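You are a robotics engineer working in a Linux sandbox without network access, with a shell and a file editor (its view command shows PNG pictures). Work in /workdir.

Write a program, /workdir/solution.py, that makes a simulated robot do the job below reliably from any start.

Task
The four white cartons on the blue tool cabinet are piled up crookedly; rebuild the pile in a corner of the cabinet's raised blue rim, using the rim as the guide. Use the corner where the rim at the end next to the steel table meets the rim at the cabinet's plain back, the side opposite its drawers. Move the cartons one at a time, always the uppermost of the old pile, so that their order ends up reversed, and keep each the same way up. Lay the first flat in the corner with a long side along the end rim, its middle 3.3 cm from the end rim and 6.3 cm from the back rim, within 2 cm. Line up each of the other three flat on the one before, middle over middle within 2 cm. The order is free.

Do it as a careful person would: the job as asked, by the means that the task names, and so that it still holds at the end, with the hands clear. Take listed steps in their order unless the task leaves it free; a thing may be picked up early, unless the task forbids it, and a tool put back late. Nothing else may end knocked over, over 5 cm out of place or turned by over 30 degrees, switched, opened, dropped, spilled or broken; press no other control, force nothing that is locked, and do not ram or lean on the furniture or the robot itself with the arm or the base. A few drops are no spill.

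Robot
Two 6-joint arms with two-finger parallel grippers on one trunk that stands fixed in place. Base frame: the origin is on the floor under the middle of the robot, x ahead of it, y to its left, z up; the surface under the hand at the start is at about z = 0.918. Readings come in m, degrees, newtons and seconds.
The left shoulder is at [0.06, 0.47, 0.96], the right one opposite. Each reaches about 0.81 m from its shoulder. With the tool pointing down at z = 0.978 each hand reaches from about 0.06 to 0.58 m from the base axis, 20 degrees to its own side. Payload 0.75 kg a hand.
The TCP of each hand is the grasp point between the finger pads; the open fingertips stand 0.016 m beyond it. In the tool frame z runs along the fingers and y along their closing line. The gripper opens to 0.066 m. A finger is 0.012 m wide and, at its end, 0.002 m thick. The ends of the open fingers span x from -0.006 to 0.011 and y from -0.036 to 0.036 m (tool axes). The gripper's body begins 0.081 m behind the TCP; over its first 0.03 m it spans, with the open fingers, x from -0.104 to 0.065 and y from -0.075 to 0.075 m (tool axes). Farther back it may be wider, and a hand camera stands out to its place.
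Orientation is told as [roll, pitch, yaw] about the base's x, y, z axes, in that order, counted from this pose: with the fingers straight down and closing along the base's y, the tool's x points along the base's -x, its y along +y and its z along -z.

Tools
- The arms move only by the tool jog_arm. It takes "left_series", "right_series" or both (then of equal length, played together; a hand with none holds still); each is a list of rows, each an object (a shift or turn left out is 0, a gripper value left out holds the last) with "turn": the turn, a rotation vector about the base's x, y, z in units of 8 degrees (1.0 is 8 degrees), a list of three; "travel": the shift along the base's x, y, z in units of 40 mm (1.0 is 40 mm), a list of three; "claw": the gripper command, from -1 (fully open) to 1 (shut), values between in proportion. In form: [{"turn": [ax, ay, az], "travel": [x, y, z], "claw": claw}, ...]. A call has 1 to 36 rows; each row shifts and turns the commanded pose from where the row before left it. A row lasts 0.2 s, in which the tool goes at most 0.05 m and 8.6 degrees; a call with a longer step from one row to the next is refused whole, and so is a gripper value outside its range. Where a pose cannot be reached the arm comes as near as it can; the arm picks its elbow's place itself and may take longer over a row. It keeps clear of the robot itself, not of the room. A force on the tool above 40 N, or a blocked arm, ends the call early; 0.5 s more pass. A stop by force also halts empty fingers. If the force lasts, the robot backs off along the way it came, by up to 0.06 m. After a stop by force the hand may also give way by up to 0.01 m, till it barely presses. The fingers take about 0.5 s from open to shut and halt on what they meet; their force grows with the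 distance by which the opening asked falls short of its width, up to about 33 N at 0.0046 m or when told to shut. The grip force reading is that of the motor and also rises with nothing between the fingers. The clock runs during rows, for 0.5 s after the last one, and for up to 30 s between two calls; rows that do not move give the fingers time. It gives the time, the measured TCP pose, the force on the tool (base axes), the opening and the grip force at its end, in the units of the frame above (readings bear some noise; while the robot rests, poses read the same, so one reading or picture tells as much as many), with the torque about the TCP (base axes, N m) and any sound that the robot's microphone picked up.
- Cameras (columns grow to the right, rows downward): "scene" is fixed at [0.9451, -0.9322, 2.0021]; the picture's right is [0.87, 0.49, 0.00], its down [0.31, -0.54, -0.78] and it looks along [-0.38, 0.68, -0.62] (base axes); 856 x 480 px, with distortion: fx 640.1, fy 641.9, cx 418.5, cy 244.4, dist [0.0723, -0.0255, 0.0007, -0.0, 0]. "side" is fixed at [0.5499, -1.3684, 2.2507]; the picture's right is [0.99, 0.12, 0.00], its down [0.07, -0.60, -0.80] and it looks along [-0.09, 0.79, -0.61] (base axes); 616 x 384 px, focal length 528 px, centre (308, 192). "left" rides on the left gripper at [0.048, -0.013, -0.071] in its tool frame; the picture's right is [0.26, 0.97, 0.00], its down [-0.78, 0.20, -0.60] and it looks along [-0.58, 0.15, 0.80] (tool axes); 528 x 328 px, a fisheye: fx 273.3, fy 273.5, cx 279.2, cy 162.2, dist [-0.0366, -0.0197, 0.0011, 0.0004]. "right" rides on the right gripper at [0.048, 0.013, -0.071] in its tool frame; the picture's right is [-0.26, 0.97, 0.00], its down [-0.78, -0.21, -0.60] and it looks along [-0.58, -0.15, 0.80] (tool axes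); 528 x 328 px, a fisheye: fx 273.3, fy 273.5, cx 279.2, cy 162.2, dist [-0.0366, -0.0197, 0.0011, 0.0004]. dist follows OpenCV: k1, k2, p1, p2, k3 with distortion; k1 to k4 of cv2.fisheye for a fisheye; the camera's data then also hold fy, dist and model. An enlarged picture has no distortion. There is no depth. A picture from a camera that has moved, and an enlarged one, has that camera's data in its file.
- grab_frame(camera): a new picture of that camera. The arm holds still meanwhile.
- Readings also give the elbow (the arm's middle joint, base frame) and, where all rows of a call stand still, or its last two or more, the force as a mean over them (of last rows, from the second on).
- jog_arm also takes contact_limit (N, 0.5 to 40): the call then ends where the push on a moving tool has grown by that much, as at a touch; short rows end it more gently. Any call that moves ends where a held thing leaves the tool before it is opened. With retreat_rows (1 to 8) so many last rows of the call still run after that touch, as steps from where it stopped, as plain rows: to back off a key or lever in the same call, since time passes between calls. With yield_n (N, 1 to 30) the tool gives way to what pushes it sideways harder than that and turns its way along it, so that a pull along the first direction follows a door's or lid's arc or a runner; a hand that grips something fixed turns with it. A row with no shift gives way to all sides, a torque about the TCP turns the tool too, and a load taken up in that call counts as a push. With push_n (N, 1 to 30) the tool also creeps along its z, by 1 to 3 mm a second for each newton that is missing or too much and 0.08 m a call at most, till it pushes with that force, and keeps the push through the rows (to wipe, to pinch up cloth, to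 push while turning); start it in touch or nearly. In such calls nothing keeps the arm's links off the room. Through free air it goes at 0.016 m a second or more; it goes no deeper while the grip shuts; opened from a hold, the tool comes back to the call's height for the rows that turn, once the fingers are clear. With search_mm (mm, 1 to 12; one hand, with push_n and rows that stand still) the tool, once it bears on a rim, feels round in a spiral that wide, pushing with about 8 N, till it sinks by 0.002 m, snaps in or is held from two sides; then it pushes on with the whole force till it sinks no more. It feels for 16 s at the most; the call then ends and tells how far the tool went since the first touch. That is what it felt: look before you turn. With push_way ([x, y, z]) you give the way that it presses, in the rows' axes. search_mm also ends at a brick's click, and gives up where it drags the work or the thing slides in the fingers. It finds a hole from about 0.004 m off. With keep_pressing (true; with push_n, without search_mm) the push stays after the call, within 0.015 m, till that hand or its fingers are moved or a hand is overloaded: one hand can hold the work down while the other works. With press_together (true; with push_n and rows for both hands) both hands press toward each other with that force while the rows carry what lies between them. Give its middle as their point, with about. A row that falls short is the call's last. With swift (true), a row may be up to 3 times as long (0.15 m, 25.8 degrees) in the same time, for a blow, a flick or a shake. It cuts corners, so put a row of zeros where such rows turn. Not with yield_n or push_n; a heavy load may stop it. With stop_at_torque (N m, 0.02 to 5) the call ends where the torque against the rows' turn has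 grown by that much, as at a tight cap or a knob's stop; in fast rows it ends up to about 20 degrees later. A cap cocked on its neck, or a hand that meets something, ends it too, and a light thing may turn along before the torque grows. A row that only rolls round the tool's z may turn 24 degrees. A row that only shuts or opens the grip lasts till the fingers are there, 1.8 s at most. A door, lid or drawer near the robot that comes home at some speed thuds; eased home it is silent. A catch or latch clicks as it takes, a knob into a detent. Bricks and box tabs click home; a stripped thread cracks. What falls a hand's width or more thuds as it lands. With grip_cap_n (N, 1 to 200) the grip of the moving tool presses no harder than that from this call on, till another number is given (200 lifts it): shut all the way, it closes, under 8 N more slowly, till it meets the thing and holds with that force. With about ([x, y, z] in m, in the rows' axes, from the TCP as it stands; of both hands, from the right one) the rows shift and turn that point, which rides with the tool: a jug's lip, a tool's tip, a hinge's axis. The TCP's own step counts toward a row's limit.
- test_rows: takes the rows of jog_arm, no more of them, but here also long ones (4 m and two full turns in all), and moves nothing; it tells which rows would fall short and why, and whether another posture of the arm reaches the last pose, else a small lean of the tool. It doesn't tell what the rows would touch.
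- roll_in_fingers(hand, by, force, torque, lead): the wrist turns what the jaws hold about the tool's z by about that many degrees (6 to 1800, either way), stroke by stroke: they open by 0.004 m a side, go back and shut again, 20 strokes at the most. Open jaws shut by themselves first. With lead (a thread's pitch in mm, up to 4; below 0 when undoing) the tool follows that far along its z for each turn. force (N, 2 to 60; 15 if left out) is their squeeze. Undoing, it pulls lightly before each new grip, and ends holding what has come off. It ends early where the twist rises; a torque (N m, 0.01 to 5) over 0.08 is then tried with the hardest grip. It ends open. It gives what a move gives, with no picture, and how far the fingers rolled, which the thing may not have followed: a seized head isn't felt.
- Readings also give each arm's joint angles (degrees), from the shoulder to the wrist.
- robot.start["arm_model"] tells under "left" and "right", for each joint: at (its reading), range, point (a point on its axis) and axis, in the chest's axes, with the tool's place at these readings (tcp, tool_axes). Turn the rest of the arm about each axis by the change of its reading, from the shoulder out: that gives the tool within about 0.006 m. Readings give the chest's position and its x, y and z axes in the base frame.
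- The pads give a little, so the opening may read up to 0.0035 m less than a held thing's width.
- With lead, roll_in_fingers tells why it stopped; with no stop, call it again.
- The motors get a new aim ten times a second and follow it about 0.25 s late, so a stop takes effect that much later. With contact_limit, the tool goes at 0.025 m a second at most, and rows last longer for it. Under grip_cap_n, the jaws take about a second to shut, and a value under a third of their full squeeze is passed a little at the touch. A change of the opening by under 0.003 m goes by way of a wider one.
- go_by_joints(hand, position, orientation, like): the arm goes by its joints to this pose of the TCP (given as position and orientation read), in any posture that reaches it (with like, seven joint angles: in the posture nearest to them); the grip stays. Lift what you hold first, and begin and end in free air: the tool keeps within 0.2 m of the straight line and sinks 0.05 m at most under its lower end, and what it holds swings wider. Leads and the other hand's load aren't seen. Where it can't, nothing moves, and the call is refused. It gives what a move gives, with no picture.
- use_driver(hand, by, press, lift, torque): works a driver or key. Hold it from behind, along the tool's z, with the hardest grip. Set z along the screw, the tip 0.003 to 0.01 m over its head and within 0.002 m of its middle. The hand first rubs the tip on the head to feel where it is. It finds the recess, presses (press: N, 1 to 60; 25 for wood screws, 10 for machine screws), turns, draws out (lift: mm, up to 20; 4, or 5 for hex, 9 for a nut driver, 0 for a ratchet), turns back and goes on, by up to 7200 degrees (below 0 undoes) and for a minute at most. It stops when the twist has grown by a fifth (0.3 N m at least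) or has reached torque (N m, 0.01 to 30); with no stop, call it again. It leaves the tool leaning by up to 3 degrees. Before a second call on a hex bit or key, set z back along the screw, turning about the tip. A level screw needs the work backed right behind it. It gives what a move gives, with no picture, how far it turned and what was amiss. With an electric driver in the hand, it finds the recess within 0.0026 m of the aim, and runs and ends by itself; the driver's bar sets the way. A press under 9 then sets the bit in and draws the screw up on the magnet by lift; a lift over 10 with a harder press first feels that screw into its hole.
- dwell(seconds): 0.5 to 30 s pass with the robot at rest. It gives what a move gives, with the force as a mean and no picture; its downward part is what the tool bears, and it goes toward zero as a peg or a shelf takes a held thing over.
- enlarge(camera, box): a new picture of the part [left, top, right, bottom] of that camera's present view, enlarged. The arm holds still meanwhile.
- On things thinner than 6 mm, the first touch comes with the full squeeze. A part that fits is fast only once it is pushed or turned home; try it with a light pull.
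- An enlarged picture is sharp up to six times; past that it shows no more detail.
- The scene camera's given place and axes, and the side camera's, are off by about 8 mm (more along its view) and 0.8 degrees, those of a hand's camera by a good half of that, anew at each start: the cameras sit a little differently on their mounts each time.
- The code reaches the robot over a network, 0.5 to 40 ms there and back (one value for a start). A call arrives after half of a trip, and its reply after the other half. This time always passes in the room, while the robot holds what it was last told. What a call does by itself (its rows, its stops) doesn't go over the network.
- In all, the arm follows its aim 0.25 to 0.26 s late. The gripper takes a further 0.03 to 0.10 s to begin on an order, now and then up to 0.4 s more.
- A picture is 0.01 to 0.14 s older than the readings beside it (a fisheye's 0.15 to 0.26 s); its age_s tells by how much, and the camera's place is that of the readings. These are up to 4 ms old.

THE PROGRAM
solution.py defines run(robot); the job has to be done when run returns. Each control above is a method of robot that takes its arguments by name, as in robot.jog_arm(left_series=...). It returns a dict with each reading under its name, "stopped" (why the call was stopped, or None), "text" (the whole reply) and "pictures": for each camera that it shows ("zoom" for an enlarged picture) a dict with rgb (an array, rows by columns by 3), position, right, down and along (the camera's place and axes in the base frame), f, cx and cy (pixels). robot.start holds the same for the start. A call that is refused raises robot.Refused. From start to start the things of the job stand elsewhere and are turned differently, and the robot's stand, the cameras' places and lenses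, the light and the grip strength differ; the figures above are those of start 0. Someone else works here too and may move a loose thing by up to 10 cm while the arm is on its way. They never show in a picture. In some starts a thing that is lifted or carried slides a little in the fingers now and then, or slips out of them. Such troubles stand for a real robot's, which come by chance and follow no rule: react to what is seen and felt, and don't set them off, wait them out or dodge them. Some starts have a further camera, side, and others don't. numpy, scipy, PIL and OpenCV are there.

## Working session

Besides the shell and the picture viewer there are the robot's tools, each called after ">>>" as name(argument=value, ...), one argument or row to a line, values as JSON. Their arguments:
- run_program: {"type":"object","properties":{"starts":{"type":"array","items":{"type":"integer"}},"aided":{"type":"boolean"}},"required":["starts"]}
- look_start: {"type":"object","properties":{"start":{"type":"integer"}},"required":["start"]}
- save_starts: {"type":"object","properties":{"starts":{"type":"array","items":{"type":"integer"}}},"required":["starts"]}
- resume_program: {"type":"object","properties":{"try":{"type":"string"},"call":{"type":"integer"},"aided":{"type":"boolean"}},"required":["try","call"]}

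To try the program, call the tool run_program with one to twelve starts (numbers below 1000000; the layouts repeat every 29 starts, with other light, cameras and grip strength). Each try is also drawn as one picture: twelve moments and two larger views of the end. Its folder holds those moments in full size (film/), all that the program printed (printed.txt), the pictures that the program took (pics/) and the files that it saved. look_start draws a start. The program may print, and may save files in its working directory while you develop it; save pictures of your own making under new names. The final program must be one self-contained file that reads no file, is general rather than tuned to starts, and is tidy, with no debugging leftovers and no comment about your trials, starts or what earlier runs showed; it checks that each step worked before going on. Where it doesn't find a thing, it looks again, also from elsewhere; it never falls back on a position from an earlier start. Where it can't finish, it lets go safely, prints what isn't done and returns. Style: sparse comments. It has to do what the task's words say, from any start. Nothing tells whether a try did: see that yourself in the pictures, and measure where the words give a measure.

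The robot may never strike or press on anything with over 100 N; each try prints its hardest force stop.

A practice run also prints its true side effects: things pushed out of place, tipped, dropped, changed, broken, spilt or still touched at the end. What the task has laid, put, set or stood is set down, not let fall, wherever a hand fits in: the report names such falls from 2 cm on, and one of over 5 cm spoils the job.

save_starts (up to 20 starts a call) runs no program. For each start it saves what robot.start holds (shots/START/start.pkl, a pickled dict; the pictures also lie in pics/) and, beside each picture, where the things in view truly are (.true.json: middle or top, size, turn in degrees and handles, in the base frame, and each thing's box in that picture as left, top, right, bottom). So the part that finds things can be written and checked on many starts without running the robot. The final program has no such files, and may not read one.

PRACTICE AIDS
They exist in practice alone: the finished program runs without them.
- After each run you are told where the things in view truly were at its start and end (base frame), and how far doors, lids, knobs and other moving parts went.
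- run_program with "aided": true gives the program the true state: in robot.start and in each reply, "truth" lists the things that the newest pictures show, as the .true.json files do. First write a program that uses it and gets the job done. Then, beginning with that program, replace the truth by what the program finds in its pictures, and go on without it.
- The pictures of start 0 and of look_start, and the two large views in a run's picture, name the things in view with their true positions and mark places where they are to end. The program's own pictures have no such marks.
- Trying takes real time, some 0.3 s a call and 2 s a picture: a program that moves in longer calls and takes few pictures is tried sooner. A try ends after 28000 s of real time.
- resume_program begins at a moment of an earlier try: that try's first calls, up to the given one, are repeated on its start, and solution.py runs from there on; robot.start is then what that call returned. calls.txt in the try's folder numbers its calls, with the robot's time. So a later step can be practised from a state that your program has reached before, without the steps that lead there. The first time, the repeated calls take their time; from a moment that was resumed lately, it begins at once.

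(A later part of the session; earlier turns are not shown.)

```bash
cd /workdir && sed -n 1,330p src/p1_vision.py
```

```text
"""Restack four cartons in the rim corner of the tool cabinet.

A wire model of rim, cartons and fingers is fitted to the edges in the pictures. The fit steers the
fingers round each carton and the carton onto its place. What one arm cannot carry all the way is set
down where the other arm can take it.
"""
import contextlib
import itertools
from collections import Counter

import cv2
import numpy as np
from scipy.ndimage import gaussian_filter, grey_closing, map_coordinates
from scipy.spatial.transform import Rotation

CARTON = np.array([0.122, 0.060, 0.040])
MAT = np.array([0.442, 0.662])
MAT_Z = 0.89
RIM_WIDTH = 0.009
RIM_HEIGHT = 0.009
FROM_BACK_RIM = 0.063
FROM_END_RIM = 0.033

DEG = np.pi / 180
EX, EY, EZ = np.eye(3)
TOOL_DOWN = np.diag([-1.0, 1.0, -1.0])
HANDS = ("left", "right")
LIGHT_ON_DARK, ANY_EDGE, BLUE_EDGE = range(3)
BINS = 16

# Finger outline in the tool frame, y counted outward from the finger's inner face.
FINGER_TIP = np.array([0.0086, 0.0003, 0.016])
FINGER_TIP_FAR = np.array([-0.0015, 0.0, 0.016])
FINGER_BACK = np.array([0.0178, 0.0229, -0.032])
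FINGER_ROOT_FAR = np.array([-0.0214, 0.0055, -0.040])
HOLLOW_TIP = np.array([0.0018, 0.0021, -0.002])
HOLLOW_ROOT = np.array([0.0072, 0.0045, -0.028])
HOLLOW_ROOT_FAR = np.array([-0.0098, 0.0052, -0.035])
FINGER_EDGES = ((FINGER_TIP, FINGER_BACK, EX + EY, LIGHT_ON_DARK), (FINGER_TIP_FAR, FINGER_ROOT_FAR, -EX, LIGHT_ON_DARK),
                (FINGER_TIP, FINGER_TIP_FAR, EZ, LIGHT_ON_DARK), (HOLLOW_TIP, HOLLOW_ROOT_FAR, -EX, LIGHT_ON_DARK),
                (HOLLOW_TIP, HOLLOW_ROOT, EX, ANY_EDGE))
FINGER_HULL = np.array([[0.0095, 0.001, 0.017], [-0.0025, -0.0005, 0.017], [-0.035, 0.008, -0.075],
                        [0.0190, 0.024, -0.032], [0.026, 0.032, -0.046], [0.026, 0.008, -0.046],
                        [0.020, 0.036, -0.075], [0.020, 0.008, -0.075]])


def turn(rotvec):
    return Rotation.from_rotvec(rotvec).as_matrix()


def rotvec(matrix):
    return Rotation.from_matrix(matrix).as_rotvec()


def norm(v):
    return np.sqrt(np.einsum("...i,...i", v, v))


def largest(v):
    return np.maximum(np.maximum(v[..., 0], v[..., 1]), v[..., 2])


def unit(v):
    return v / np.maximum(norm(v), 1e-12)[..., None]


def spread(metres, degrees):
    return np.r_[np.broadcast_to(metres, 3), np.broadcast_to(degrees, 3) * DEG]


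class Frame:
    """A pose, given in its parent's frame or else in the room's."""

    def __init__(self, R=None, t=(0, 0, 0), parent=None):
        self.R = np.eye(3) if R is None else np.array(R, float)
        self.t = np.array(t, float)
        self.parent = parent

    def pose(self):
        if self.parent is None:
            return self.R, self.t
        R, t = self.parent.pose()
        return R @ self.R, R @ self.t + t

    def to_room(self, points):
        R, t = self.pose()
        return np.asarray(points) @ R.T + t

    def to_local(self, points):
        R, t = self.pose()
        return (np.asarray(points) - t) @ R

    def attach(self, parent):
        R, t = self.pose()
        self.parent = parent
        if parent is not None:
            R, t = parent.pose()[0].T @ R, parent.to_local(t)
        self.R, self.t = R, t

    def off(self, other, metres, degrees):
        """How far this pose is from the other, in units of so many metres and degrees."""
        return max(norm(other.t - self.t) / metres, norm(rotvec(other.R @ self.R.T)) / (degrees * DEG))

    def is_at(self, other, metres, degrees):
        return self.off(other, metres, degrees) < 1

    def rides_on(self, other):
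        return self is other or (self.parent is not None and self.parent.rides_on(other))


class Box(Frame):
    def __init__(self, size, R=None, t=(0, 0, 0), parent=None):
        super().__init__(R, t, parent)
        self.half = np.array(size, float) / 2

    def blocks(self, eye, points, reach=1.0, grow=0.0):
        """Which of the sight lines from eye to points pass through the box."""
        start = self.to_local(eye)
        per_metre = 1 / (self.to_local(points) - start + 1e-12)
        middle, half = -start * per_metre, (self.half + grow) * np.abs(per_metre)
        enter, leave = largest(middle - half), -largest(-middle - half)
        return (enter < leave) & (leave > 0) & (enter < reach)

    def distance(self, points):
        out = np.abs(self.to_local(points)) - self.half
        return norm(np.maximum(out, 0)) + np.minimum(largest(out), 0)

    def corners(self):
        return self.to_room(np.array(list(itertools.product((-1, 1), repeat=3))) * self.half)


def box_edges(half, step):
    """Points along a box's edges with their direction, the normals of the two faces there and an edge number."""
    parts = []
    for axis, sa, sb in itertools.product(range(3), (-1, 1), (-1, 1)):
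        along, na, nb = np.eye(3)[axis], sa * np.eye(3)[(axis + 1) % 3], sb * np.eye(3)[(axis + 2) % 3]
        count = max(2, int(2 * half[axis] / step))
        s = (np.arange(count) + 0.5) / count * 2 - 1
        points = (na + nb) * half + np.outer(s * (half[axis] - 0.001), along)
        parts.append([points] + [np.tile(v, (count, 1)) for v in (along, na, nb)] + [np.full(count, len(parts))])
    return [np.concatenate(column) for column in zip(*parts)]


CARTON_EDGES = box_edges(CARTON / 2, 0.002)
SPARSE_EDGES = box_edges(CARTON / 2, 0.019)


class Cabinet(Frame):
    """Origin in the middle of the mat; x runs from the plain back to the drawers, y away from the steel table."""

    def __init__(self, x, y, yaw):
        super().__init__(turn(EZ * yaw), (x, y, MAT_Z))
        self.rims = []
        for axis, sign in itertools.product((0, 1), (-1, 1)):
            size = np.r_[MAT + 2 * RIM_WIDTH, 2 * RIM_HEIGHT]
            size[axis] = RIM_WIDTH
            self.rims.append(Box(size, t=np.eye(3)[axis] * sign * (MAT[axis] + RIM_WIDTH) / 2, parent=self))

    def over_mat(self, points, margin=0.0):
        return (np.abs(self.to_local(points)[..., :2]) < MAT / 2 + margin).all(-1)

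    def rim_lines(self, eye, step=0.004):
        """The rim's outline from eye: near sides show against the mat, far sides against the room."""
        eye = self.to_local(eye)
        parts = []
        for axis, sign in itertools.product((0, 1), (-1, 1)):
            out, along = sign * np.eye(3)[axis], np.eye(3)[1 - axis]
            s = np.arange(-MAT[1 - axis] / 2 + step, MAT[1 - axis] / 2, step)
            beyond = eye @ out - MAT[axis] / 2
            lines = [(0.0, out)] if beyond > -0.3 * eye[2] else []
            lines += [(RIM_WIDTH, -out)] if beyond < 0 else []
            for offset, blue_side in lines:
                points = out * (MAT[axis] / 2 + offset) + EZ * RIM_HEIGHT + np.outer(s, along)
                parts.append([self.to_room(points), np.tile(self.R @ along, (len(s), 1)),
                              np.tile(self.R @ blue_side, (len(s), 1)), np.full(len(s), len(parts))])
        return [np.concatenate(column) for column in zip(*parts)]


class View:
    """A picture together with the frame of the camera that took it."""

    def __init__(self, picture, camera):
        self.camera = camera
        self.focal = np.array([picture["f"], picture.get("fy", picture["f"])])
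        self.centre = np.array([picture["cx"], picture["cy"]])
        self.model = picture.get("model")
        self.dist = np.array(picture.get("dist", np.zeros(5)))
        self.rgb = picture["rgb"]
        self.size = np.array(self.rgb.shape[1::-1])
        rgb = cv2.GaussianBlur(self.rgb.astype(np.float32), (0, 0), 0.8)
        self.grey = rgb.mean(2)
        balance = np.median((rgb[..., 2] + 2) / (rgb[..., 0] + 2))
        self.blue = rgb[..., 2] / np.clip(balance, 0.9, 1.4) - rgb[..., 0]
        self.hidden = np.zeros(self.grey.shape, np.uint8)
        self.screens = []
        self._maps = None

    def project(self, points):
        p = self.camera.to_local(points)
        k = self.dist
        if self.model == "fisheye":
            side = np.maximum(norm(p[..., :2]), 1e-9)
            angle = np.arctan2(side, p[..., 2])
            valid = angle < 1.1
            a2 = np.minimum(angle, 1.5) ** 2
            xy = p[..., :2] * (angle * (1 + a2 * (k[0] + a2 * (k[1] + a2 * (k[2] + a2 * k[3])))) / side)[..., None]
        else:
            xy = p[..., :2] / np.maximum(p[..., 2:], 1e-3)
            r2 = (xy ** 2).sum(-1)
            valid = (p[..., 2] > 0.01) & (r2 < 2.5)
            r2 = np.minimum(r2, 2.5)
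            x, y = xy[..., 0], xy[..., 1]
            skew = np.stack([2 * k[2] * x * y + k[3] * (r2 + 2 * x * x), k[2] * (r2 + 2 * y * y) + 2 * k[3] * x * y], -1)
            xy = xy * (1 + r2 * (k[0] + r2 * (k[1] + r2 * k[4])))[..., None] + skew
        return xy * self.focal + self.centre - 0.5, valid

    def pixel(self, uv):
        return tuple(np.clip(np.rint(uv[..., i]), 0, self.size[i] - 1).astype(int) for i in (1, 0))

    def in_picture(self, uv, margin=3):
        return ((uv > margin) & (uv < self.size - 1 - margin)).all(-1)

    def sees(self, points, boxes=()):
        uv, valid = self.project(points)
        valid &= self.in_picture(uv) & (self.hidden[self.pixel(uv)] == 0)
        eye = self.camera.pose()[1]
        for box in (*boxes, *self.screens):
            valid &= ~box.blocks(eye, points, 0.999)
        return uv, valid

    def hide_fingers(self, tool, gap):
        for side in (-1, 1):
            hull = (FINGER_HULL + EY * gap / 2) * [1, side, 1]
            s = np.linspace(0, 1, 12)[:, None]
            for a, b, c in itertools.combinations(hull, 3):
                outline = np.concatenate([a + s * (b - a), b + s * (c - b), c + s * (a - c)])
                uv = self.project(tool.to_room(outline))[0]
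                cv2.fillPoly(self.hidden, [np.rint(uv).astype(np.int32)], 1)
        self.hidden = cv2.dilate(self.hidden, np.ones((3, 3), np.uint8))
        self._maps = None

    def edge_maps(self):
        """Distance to the nearest edge pixel, for each kind of edge and each direction."""
        if self._maps is None:
            level = cv2.GaussianBlur(self.grey, (0, 0), 2.0) + 25
            self._maps = np.empty((3, BINS) + self.grey.shape, np.uint8)
            for kind, image, least in ((LIGHT_ON_DARK, self.grey, 0.05), (ANY_EDGE, self.grey, 0.014),
                                       (BLUE_EDGE, self.blue, 0.02)):
                gx, gy = (cv2.Sobel(image, cv2.CV_32F, i, 1 - i) / 8 for i in (1, 0))
                ridge = cv2.Canny((gx * 64).astype(np.int16), (gy * 64).astype(np.int16), 32, 32, L2gradient=True)
                rows, cols = np.nonzero((ridge > 0) & (np.hypot(gx, gy) > least * level) & (self.hidden == 0))
                angle = np.arctan2(gy[rows, cols], gx[rows, cols]) * BINS / (2 * np.pi)
                period = BINS // 2 if kind == ANY_EDGE else BINS
                for b in range(period):
                    near = np.abs((angle - b + period / 2) % period - period / 2) < 0.9
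                    mask = np.ones(image.shape, np.uint8)
                    mask[rows[near], cols[near]] = 0
                    self._maps[kind, b::period] = 3 * np.minimum(cv2.distanceTransform(mask, cv2.DIST_L2, 5), 85)
        return self._maps

    def edge_distance(self, uv, normal, kind):
        direction = np.rint(np.arctan2(normal[..., 1], normal[..., 0]) * BINS / (2 * np.pi)).astype(int) % BINS
        return self.edge_maps()[(kind, direction) + self.pixel(uv)] / np.float32(3)

    def edge_offsets(self, uv, normal, kind, reach):
        """Offset along each normal to the best edge within reach pixels, and that edge's strength from 0 to 1."""
        steps = np.arange(-np.ceil(reach.max()) - 2, np.ceil(reach.max()) + 2.1, 0.5)
        along = normal[:, ::-1] * [1, -1]
        at = (uv[:, None, None] + steps[None, :, None, None] * normal[:, None, None]
              + np.array([-1.5, 0, 1.5])[None, None, :, None] * along[:, None, None])
        grey, blue = (map_coordinates(image, [at[..., 1], at[..., 0]], order=1, mode="nearest").mean(2)
                      for image in (self.grey, self.blue))
        profile = np.where((kind == BLUE_EDGE)[:, None], blue, grey)
        slope = (profile[:, 4:] - profile[:, :-4]) / 2
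        slope = np.where((kind == ANY_EDGE)[:, None], np.abs(slope), slope)
        contrast = slope / (grey[:, 2:-2] + 25) / np.array([0.05, 0.014, 0.02])[kind][:, None]
        steps = steps[3:-3]
        before, here, after = slope[:, :-2], slope[:, 1:-1], slope[:, 2:]
        contrast = np.where((here >= before) & (here > after) & (contrast[:, 1:-1] > 0.6), contrast[:, 1:-1], 0)
        merit = np.sqrt(contrast) * np.exp(-(steps / reach[:, None]) ** 2) * (np.abs(steps) <= reach[:, None])
        best = (np.arange(len(uv)), merit.argmax(1))
        bend = np.maximum(2 * here[best] - before[best] - after[best], 1e-6)
        offset = steps[best[1]] + np.clip(0.25 * (after[best] - before[best]) / bend, -0.25, 0.25)
        return offset, np.where(merit[best] > 0, np.minimum(contrast[best] / 1.5, 1), 0)


class Samples:
    """Points on the model's edges that one view should show, thinned to a few pixels apart."""

    def __init__(self, view, owner, points, along, inward, kind, line, error, boxes=()):
        uv, keep = view.sees(points, boxes)
        slope = np.stack([view.project(points + 1e-5 * e)[0] - uv for e in np.eye(3)], -1) / 1e-5
        normal = unit(np.einsum("nij,nj->ni", slope, along))[:, ::-1] * [1, -1]
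        normal *= np.where(np.einsum("ni,nij,nj->n", normal, slope, inward) < 0, -1, 1)[:, None]
        gap = np.minimum(np.r_[0, norm(np.diff(uv, axis=0))], 50)
        keep &= np.diff(np.cumsum(gap) // 5, prepend=-1) > 0
        self.view, self.owner = view, owner
        self.points, self.uv, self.slope, self.normal = points[keep], uv[keep], slope[keep], normal[keep]
        self.kind, self.line = np.broadcast_to(kind, len(points))[keep], line[keep]
        self.scale = view.focal[0] / norm(self.points - view.camera.pose()[1])
        self.sigma = np.hypot(0.6, error * self.scale)
        # Errors along one edge go together, so a long edge counts for less than its samples.
        self.weight = 1 / np.sqrt(1 + np.bincount(self.line, minlength=1)[self.line] / 6)

    def jacobian(self, frames):
        J = np.zeros((len(self.uv), 2, 6 * len(frames)))
        for i, frame in enumerate(frames):
            sign = int(self.owner.rides_on(frame)) - int(self.view.camera.rides_on(frame))
            if sign:
                axes = np.eye(3) if frame.parent is None else frame.parent.pose()[0]
                lever = (self.points - frame.pose()[1])[:, None]
                J[..., 6 * i:6 * i + 6] = sign * np.concatenate(
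                    [self.slope @ axes, np.cross(lever, self.slope) @ axes], -1)
        return J


def carton_edges(view, R, centres, edges, cabinet, others):
    """For a carton at each centre: its edge points, their inward direction and kind, and which of them face the camera."""
    eye = view.camera.pose()[1]
    local, _, na, nb = (column @ R.T for column in edges[:4])
    points = centres[..., None, :] + local
    way = points - eye
    fa, fb = (-(unit(way) * n).sum(-1) for n in (na, nb))
    outline = np.minimum(fa, fb) < 0
    shown = np.where(outline, np.maximum(fa, fb) > 0, np.minimum(fa, fb) > 0.05)
    behind = eye + way * ((cabinet.t[2] - eye[2]) / np.minimum(way[..., 2:], -1e-6))
    # Close to the hand, a side face may lie in its shadow and be as dark as the mat.
    lit = (norm(way) > 0.1) | (np.where(fa > fb, na[:, 2], nb[:, 2]) > 0.5)
    on_dark = outline & lit & cabinet.over_mat(behind, -0.005)
    for other in others:
```

```bash
cd /workdir && sed -n 331,640p src/p1_vision.py
```

```text
        on_dark &= ~other.blocks(eye, points, np.inf, 0.002)
    return points, -np.where((fa > fb)[..., None], nb, na), np.where(on_dark, LIGHT_ON_DARK, ANY_EDGE), shown


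def shrunk(boxes):
    return [Box(2 * box.half - 0.002, *box.pose()) for box in boxes]


def carton_samples(view, carton, cabinet, others):
    R, centre = carton.pose()
    points, inward, kind, shown = carton_edges(view, R, centre, CARTON_EDGES, cabinet, others)
    samples = Samples(view, carton, points[shown], CARTON_EDGES[1][shown] @ R.T, inward[shown], kind[shown],
                      CARTON_EDGES[4][shown], 0.0004, shrunk(others) + cabinet.rims)
    ray = centre - view.camera.pose()[1]
    if norm(ray) > 0.8:
        # From afar a carton's size in the picture is too rough a measure of its distance.
        samples.slope -= (samples.slope @ unit(ray))[..., None] * unit(ray)
    return samples


def scene_samples(views, cabinet, cartons):
    found = []
    for view in views:
        points, along, blue_side, line = cabinet.rim_lines(view.camera.pose()[1])
        found.append(Samples(view, cabinet, points, along, blue_side, BLUE_EDGE, line, 0.0008, cartons))
        found += [carton_samples(view, c, cabinet, [o for o in cartons if o is not c]) for c in cartons]
    return found


def finger_samples(view, tool, gap):
    s = np.linspace(0.04, 0.96, 40)[:, None]
    parts = []
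    for mirror, (a, b, lighter, kind) in itertools.product(([1, -1, 1], [1, 1, 1]), FINGER_EDGES):
        parts.append([(a + s * (b - a) + EY * gap / 2) * mirror, np.tile((b - a) * mirror, (len(s), 1)),
                      np.tile(lighter * mirror, (len(s), 1)), np.full(len(s), kind), np.full(len(s), len(parts))])
    points, along, lighter, kind, line = (np.concatenate(column) for column in zip(*parts))
    R = tool.pose()[0]
    return [Samples(view, tool, tool.to_room(points), along @ R.T, lighter @ R.T, kind, line, 0.0002)]


class Fit:
    """Moves frames, each within its spread, till the model's edges lie on those in the pictures."""

    def __init__(self, sampler, spreads):
        self.sampler = sampler
        self.frames = list(spreads)
        self.sigma = np.maximum(np.concatenate([spreads[f] for f in self.frames]), 1e-7)
        self.origin = [(f.R.copy(), f.t.copy()) for f in self.frames]
        self.x = np.zeros(len(self.sigma))
        self.matches = []

    def samples(self):
        return [s for s in self.sampler() if len(s.uv)]

    def apply(self, x):
        self.x = x
        for frame, (R, t), step in zip(self.frames, self.origin, (x * self.sigma).reshape(-1, 6)):
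            frame.R, frame.t = turn(step[3:]) @ R, t + step[:3]
        return self

    def search(self, tries, width):
        """Coarse alignment from many random starts; gives the distinct outcomes, best first."""
        samples = self.samples()
        size = len(self.x)
        if not samples:
            return [self.x]
        J = [(s.jacobian(self.frames) * self.sigma).astype(np.float32) for s in samples]
        across = [np.einsum("ni,nij->nj", s.normal, j) for s, j in zip(samples, J)]
        X = np.random.default_rng(0).normal(size=(tries, size)) * min(1.0, width / 24)
        X[0] = 0
        for w in np.geomspace(width, 2.5, 10):
            H, g, score = np.tile(np.eye(size), (tries, 1, 1)), -(X + self.x), 0.0
            for s, j, a in zip(samples, J, across):
                uv = s.uv + (j @ X.T).transpose(2, 0, 1)
                d, ahead, behind = (s.view.edge_distance(uv + k * 1.5 * s.normal, s.normal, s.kind) for k in (0, 1, -1))
                trust = s.weight * np.where(s.kind == ANY_EDGE, 0.4, 1) * s.view.in_picture(uv, 0)
                pull = trust / (1 + (d / w) ** 2) ** 2 / (w / 2) ** 2
                H += (a.T * pull[:, None]) @ a
                g += (pull * d * np.clip((behind - ahead) / 3, -1, 1)) @ a
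                score += (trust / (1 + (d / (1.5 + s.sigma)) ** 2)).sum(1)
            X += np.linalg.solve(H, g[..., None])[..., 0]
        X += self.x
        everything = np.concatenate(across)
        best = []
        for x in X[np.argsort(0.5 * (X ** 2).sum(1) - score)]:
            if all(np.percentile(np.abs(everything @ (x - other)), 90) > 3 for other in best):
                best.append(x)
        return best

    def refine(self, reaches=(6, 4, 3, 2.5)):
        size = len(self.x)
        for reach in reaches:
            samples = self.samples()
            if not samples:
                self.matches = []
                return self
            J = np.concatenate([np.einsum("ni,nij->nj", s.normal, s.jacobian(self.frames)) for s in samples]) * self.sigma
            found = [s.view.edge_offsets(s.uv, s.normal, s.kind, reach + s.sigma) for s in samples]
            offset, strength = (np.concatenate(column) for column in zip(*found))
            sigma = np.concatenate([s.sigma for s in samples])
            trust = strength * np.concatenate([s.weight for s in samples])
            step = np.zeros(size)
            for slack in (reach / 2, reach / 4, 0.0, 0.0):
                width = np.hypot(sigma, slack)
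                weight = trust / (1 + ((offset - J @ step) / (1.5 * width)) ** 2) ** 2 / width ** 2
                H = np.eye(size) + (J.T * weight) @ J
                step = np.linalg.solve(H, J.T @ (weight * offset) - self.x)
            self.apply(self.x + step)
        hit = (np.abs(offset - J @ step) < 0.5 + 1.5 * sigma) * strength
        self.matches = list(zip(samples, np.split(hit, np.cumsum([len(s.uv) for s in samples])[:-1])))
        return self

    def merit(self):
        gain = sum((s.weight * np.where(s.kind == ANY_EDGE, 0.6 * (hit - 0.2), hit - 0.4)).sum() for s, hit in self.matches)
        return gain - 0.5 * (self.x ** 2).sum()

    def solve(self, tries=40, keep=3, width=24.0):
        outcomes = []
        for x in self.search(tries, width)[:keep]:
            self.apply(x).apply(self.search(4, 8.0)[0]).refine((5, 3))
            outcomes.append((self.merit(), self.x))
        return self.apply(max(outcomes, key=lambda o: o[0])[1]).refine((3, 2.5))

    def support(self, owner, view=None):
        """Share of an object's edges in sight that were found, and how many samples that rests on."""
        parts = [(s.weight * np.where(s.kind == ANY_EDGE, 0.5, 1), hit) for s, hit in self.matches
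                 if s.owner is owner and view in (None, s.view)]
        total = sum(w.sum() for w, _ in parts)
        return (sum(w @ hit for w, hit in parts) / total if total else 0.0), sum(len(w) for w, _ in parts)

    def shows(self, owner, views, least, unseen):
        """The best support among the views that hold at least so many of an object's samples."""
        return max((share for share, count in (self.support(owner, view) for view in views) if count >= least), default=unseen)


def widening(fits, quality):
    """Tries one (fit, tries, width) after another till the quality is good; keeps the best if that will do."""
    outcomes = []
    for fit, tries, width in fits:
        outcomes.append((quality(fit.solve(tries, 3, width)), len(outcomes), fit, fit.x))
        fit.apply(0 * fit.x)
        if outcomes[-1][0] > 0.85:
            break
    best, _, fit, x = max(outcomes, key=lambda outcome: outcome[0] - 0.05 * outcome[1])
    if best > 0.6:
        fit.apply(x)
    return best > 0.6


def grid(*axes):
    return np.stack(np.meshgrid(*axes, indexing="ij"), -1).reshape(-1, len(axes))


def surface(size, centre=(0, 0, 0), step=0.02):
    points = grid(*[np.linspace(-1, 1, 2 + int(side / step)) for side in size])
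    return points[np.abs(points).max(1) > 0.999] * size / 2 + centre


def edge_match(view, points, along, inward, kind, slack, boxes=()):
    """How well each model point lies on a like edge (0 to 1) given slack metres, and whether it is in sight."""
    uv, seen = view.sees(points, boxes)
    normal = unit(view.project(points + 1e-4 * along)[0] - uv)[..., ::-1] * [1, -1]
    normal *= np.where(((view.project(points + 1e-4 * inward)[0] - uv) * normal).sum(-1) < 0, -1, 1)[..., None]
    width = 1 + slack * view.focal[0] / norm(points - view.camera.pose()[1])
    return 1 / (1 + (view.edge_distance(uv, normal, kind) / width) ** 2), seen


def guess_cabinet(views):
    """The pose, with the back toward the robot, at which the rim's outline lies best on blue edges."""
    best = (-np.inf, None)
    for step, shifts, yaws in ((0.03, grid(np.arange(0.3, 0.9, 0.03), np.arange(-0.5, 0.8, 0.03)), np.arange(-30, 31, 6)),
                               (0.01, grid(*[np.arange(-0.04, 0.041, 0.01)] * 2), np.arange(-6, 7, 2))):
        x, y, yaw = best[1] or (0, 0, 0)
        for angle in yaw + yaws * DEG:
            cabinet = Cabinet(0, 0, angle)
            points, along, blue_side, _ = cabinet.rim_lines(EZ, 0.05)
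            points = points + np.c_[shifts + [x, y], np.zeros(len(shifts))][:, None]
            score = sum(np.multiply(*edge_match(view, points, along, blue_side, BLUE_EDGE, step / 2)).sum(1) for view in views)
            best = max(best, (score.max(), (*(shifts[score.argmax()] + [x, y]), angle)), key=lambda b: b[0])
        best = (-np.inf, best[1])
    return Cabinet(*best[1])


def light_level(view, cabinet):
    """The grey above which a pixel is not mat."""
    points = cabinet.to_room(np.c_[grid(*[np.linspace(-0.48, 0.48, 25)] * 2) * MAT, np.zeros(625)])
    uv, seen = view.sees(points)
    return 1.35 * np.median(view.grey[view.pixel(uv[seen])]) + 15 if seen.any() else 0.0


UPRIGHT, ON_SIDE, ON_END = np.eye(3), turn(EX * np.pi / 2), turn(EY * np.pi / 2)
FLAT_LIES = (UPRIGHT, ON_SIDE, ON_END)
LEANING_LIES = [turn(axis * angle * DEG) @ lie
                for axis, lie in ((EX, UPRIGHT), (EY, UPRIGHT), (EY, ON_SIDE)) for angle in (22, 45, 68)]


def up_axis(R):
    """The carton's own axis that points most nearly up."""
    i = np.abs(R[2]).argmax()
    return np.eye(3)[i] * np.sign(R[2, i])


def tilt_of(R):
    return np.arccos(min(1.0, np.abs(R[2]).max()))


def levelled(R):
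    return turn(unit(np.cross(R @ up_axis(R), EZ)) * tilt_of(R)) @ R


def half_height(R):
    return np.abs(R[2]) @ CARTON / 2


def freedom(carton, metres, degrees):
    """The spread of a carton at rest: one that lies flat can only slide and swivel."""
    if tilt_of(carton.R) < 0.1 * DEG:
        return spread((metres, metres, 0), (0, 0, degrees))
    return spread(metres, degrees)


def guess_carton(views, cabinet, others, lie, floor, spots, step, count):
    """The likeliest distinct poses for one more carton that lies like this at the height of floor, over these spots."""
    centres = np.c_[spots, np.full(len(spots), floor + half_height(lie))]
    centres = centres[cabinet.over_mat(centres, 0.01)]
    for other in others:
        centres = centres[other.distance(centres) > 0.012]
    core = grid(*[(-0.009, 0.009)] * 3)
    upper_face = core[::2] * [1, 1, 0] + EZ * (1 / np.abs(2 * lie[2] / CARTON).max() - 0.003)
    in_sight = np.zeros(len(centres), bool)
    light = np.ones(len(centres), bool)
    for view in views:
        in_sight |= view.sees(centres[:, None] + core, others)[1].any(1)
        uv, seen = view.sees(centres[:, None] + upper_face, others)
        light &= (seen & (view.grey[view.pixel(uv)] < light_level(view, cabinet))).mean(1) < 0.6
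    centres = centres[in_sight & light]
    if not len(centres):
        return []
    yaws = np.arange(0, 180, 7.5) * DEG if tilt_of(lie) < DEG else np.arange(0, 360, 12) * DEG
    scores = np.zeros((len(yaws), len(centres)))
    for score, yaw in zip(scores, yaws):
        R = turn(EZ * yaw) @ lie
        for view in views:
            points, inward, kind, shown = carton_edges(view, R, centres, SPARSE_EDGES, cabinet, others)
            match, seen = edge_match(view, points, SPARSE_EDGES[1] @ R.T, inward, kind, step / 3, shrunk(others))
            score += (shown * seen * np.where(kind == ANY_EDGE, 0.7 * (match - 0.25), match - 0.3)).sum(1)
    found = []
    while len(found) < count and scores.max() > 0:
        i, j = np.unravel_index(scores.argmax(), scores.shape)
        found.append(Box(CARTON, turn(EZ * yaws[i]) @ lie, centres[j]))
        scores[np.outer(np.abs(np.sin(yaws - yaws[i])) < 0.2, norm(centres - centres[j]) < 0.015)] = 0
    return found


def fit_carton(views, cabinet, others, guesses, free=False):
    """Each guess refined, as (merit, support, carton), best first."""
    outcomes = []
    for guess in guesses:
        carton = Box(CARTON, guess.R, guess.t)
        fit = Fit(lambda: [carton_samples(view, carton, cabinet, others) for view in views],
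                  {carton: spread(0.005, 8) if free else freedom(carton, 0.006, 6)})
        fit.apply(fit.search(8, 12.0)[0]).refine((5, 3, 2.5))
        outcomes.append((fit.merit(), fit.support(carton)[0], carton))
    return sorted(outcomes, key=lambda o: -o[0])


def around(centre, radius, step):
    offsets = grid(*[np.arange(-radius, radius + step / 2, step)] * 2)
    return centre[:2] + offsets[norm(offsets) <= radius + step / 2]


def find_cartons(views, cabinet, others, lie, floor, spots, step, count=3):
    return fit_carton(views, cabinet, others, guess_carton(views, cabinet, others, lie, floor, spots, step, count))


def find_under(views, cabinet, others, top, count):
    """A pile of so many cartons from this one down."""
    pile = [top] + [Box(CARTON, top.R, top.t - EZ * CARTON[2] * i) for i in range(1, count)]
    for i in 2 * list(range(1, count)):
        found = find_cartons(views, cabinet, others + pile[:i] + pile[i + 1:], UPRIGHT, pile[i].t[2] - CARTON[2] / 2,
                             around(top.t, 0.02, 0.004), 0.004, 4)
        pile[i] = max([(0.0, 0.0, pile[i]), *found], key=lambda f: f[0] - (norm(f[2].t[:2] - top.t[:2]) / 0.018) ** 4)[2]
    return pile


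def take_pose(carton, seen):
    """Moves a carton to where one was seen, by the least turn that looks the same."""
    alike = (seen.R * signs for signs in ((1, 1, 1), (1, -1, -1), (-1, 1, -1), (-1, -1, 1)))
    carton.R, carton.t = max(alike, key=lambda R: (R * carton.R).sum()), seen.t.copy()


def labels(views, carton, others):
    """The print on each long side in sight, as a unit vector; read backward, it is the print upside down."""
    x, z = np.meshgrid(np.linspace(-0.042, 0.042, 57), np.linspace(-0.014, 0.014, 29))
    for view, side in itertools.product(views, (-1, 1)):
        points = carton.to_room(np.stack([side * x, np.full_like(x, side * CARTON[1] / 2), z], -1))
        uv, seen = view.sees(points, shrunk(others))
        if side * unit(carton.to_local(view.camera.pose()[1]))[1] > 0.25 and seen.mean() > 0.9:
            grey = map_coordinates(view.grey, [uv[..., 1], uv[..., 0]], order=1, mode="nearest")
            ink = gaussian_filter(grey_closing(grey, (13, 3)) - grey, (1.5, 2.5)).ravel()
            yield unit(ink - ink.mean())
```

```bash
cd /workdir && cp -r src src_v7 && ./build && grep -n -i -E "VERBOSE|debug|open\(|pickle|truth|import " solution.py; tail -12 solution.py; md5sum solution.py
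```

```text
1779 solution.py
7:import contextlib
8:import itertools
9:from collections import Counter
11:import cv2
12:import numpy as np
13:from scipy.ndimage import gaussian_filter, grey_closing, map_coordinates
14:from scipy.spatial.transform import Rotation
                        self.set_down_by_feel(arm)


def run(robot):
    job = Job(robot)
    try:
        job.work()
        print("Done: the four cartons are piled in the corner.")
    except (Trouble, Halt, robot.Refused) as reason:
        print(f"Not done: {reason}. Only {job.finished()} of the four cartons are piled in the corner.")
        with contextlib.suppress(robot.Refused):
            job.give_up()
5b8d704d0eb93279a83fccfc73a64f5b  solution.py
```

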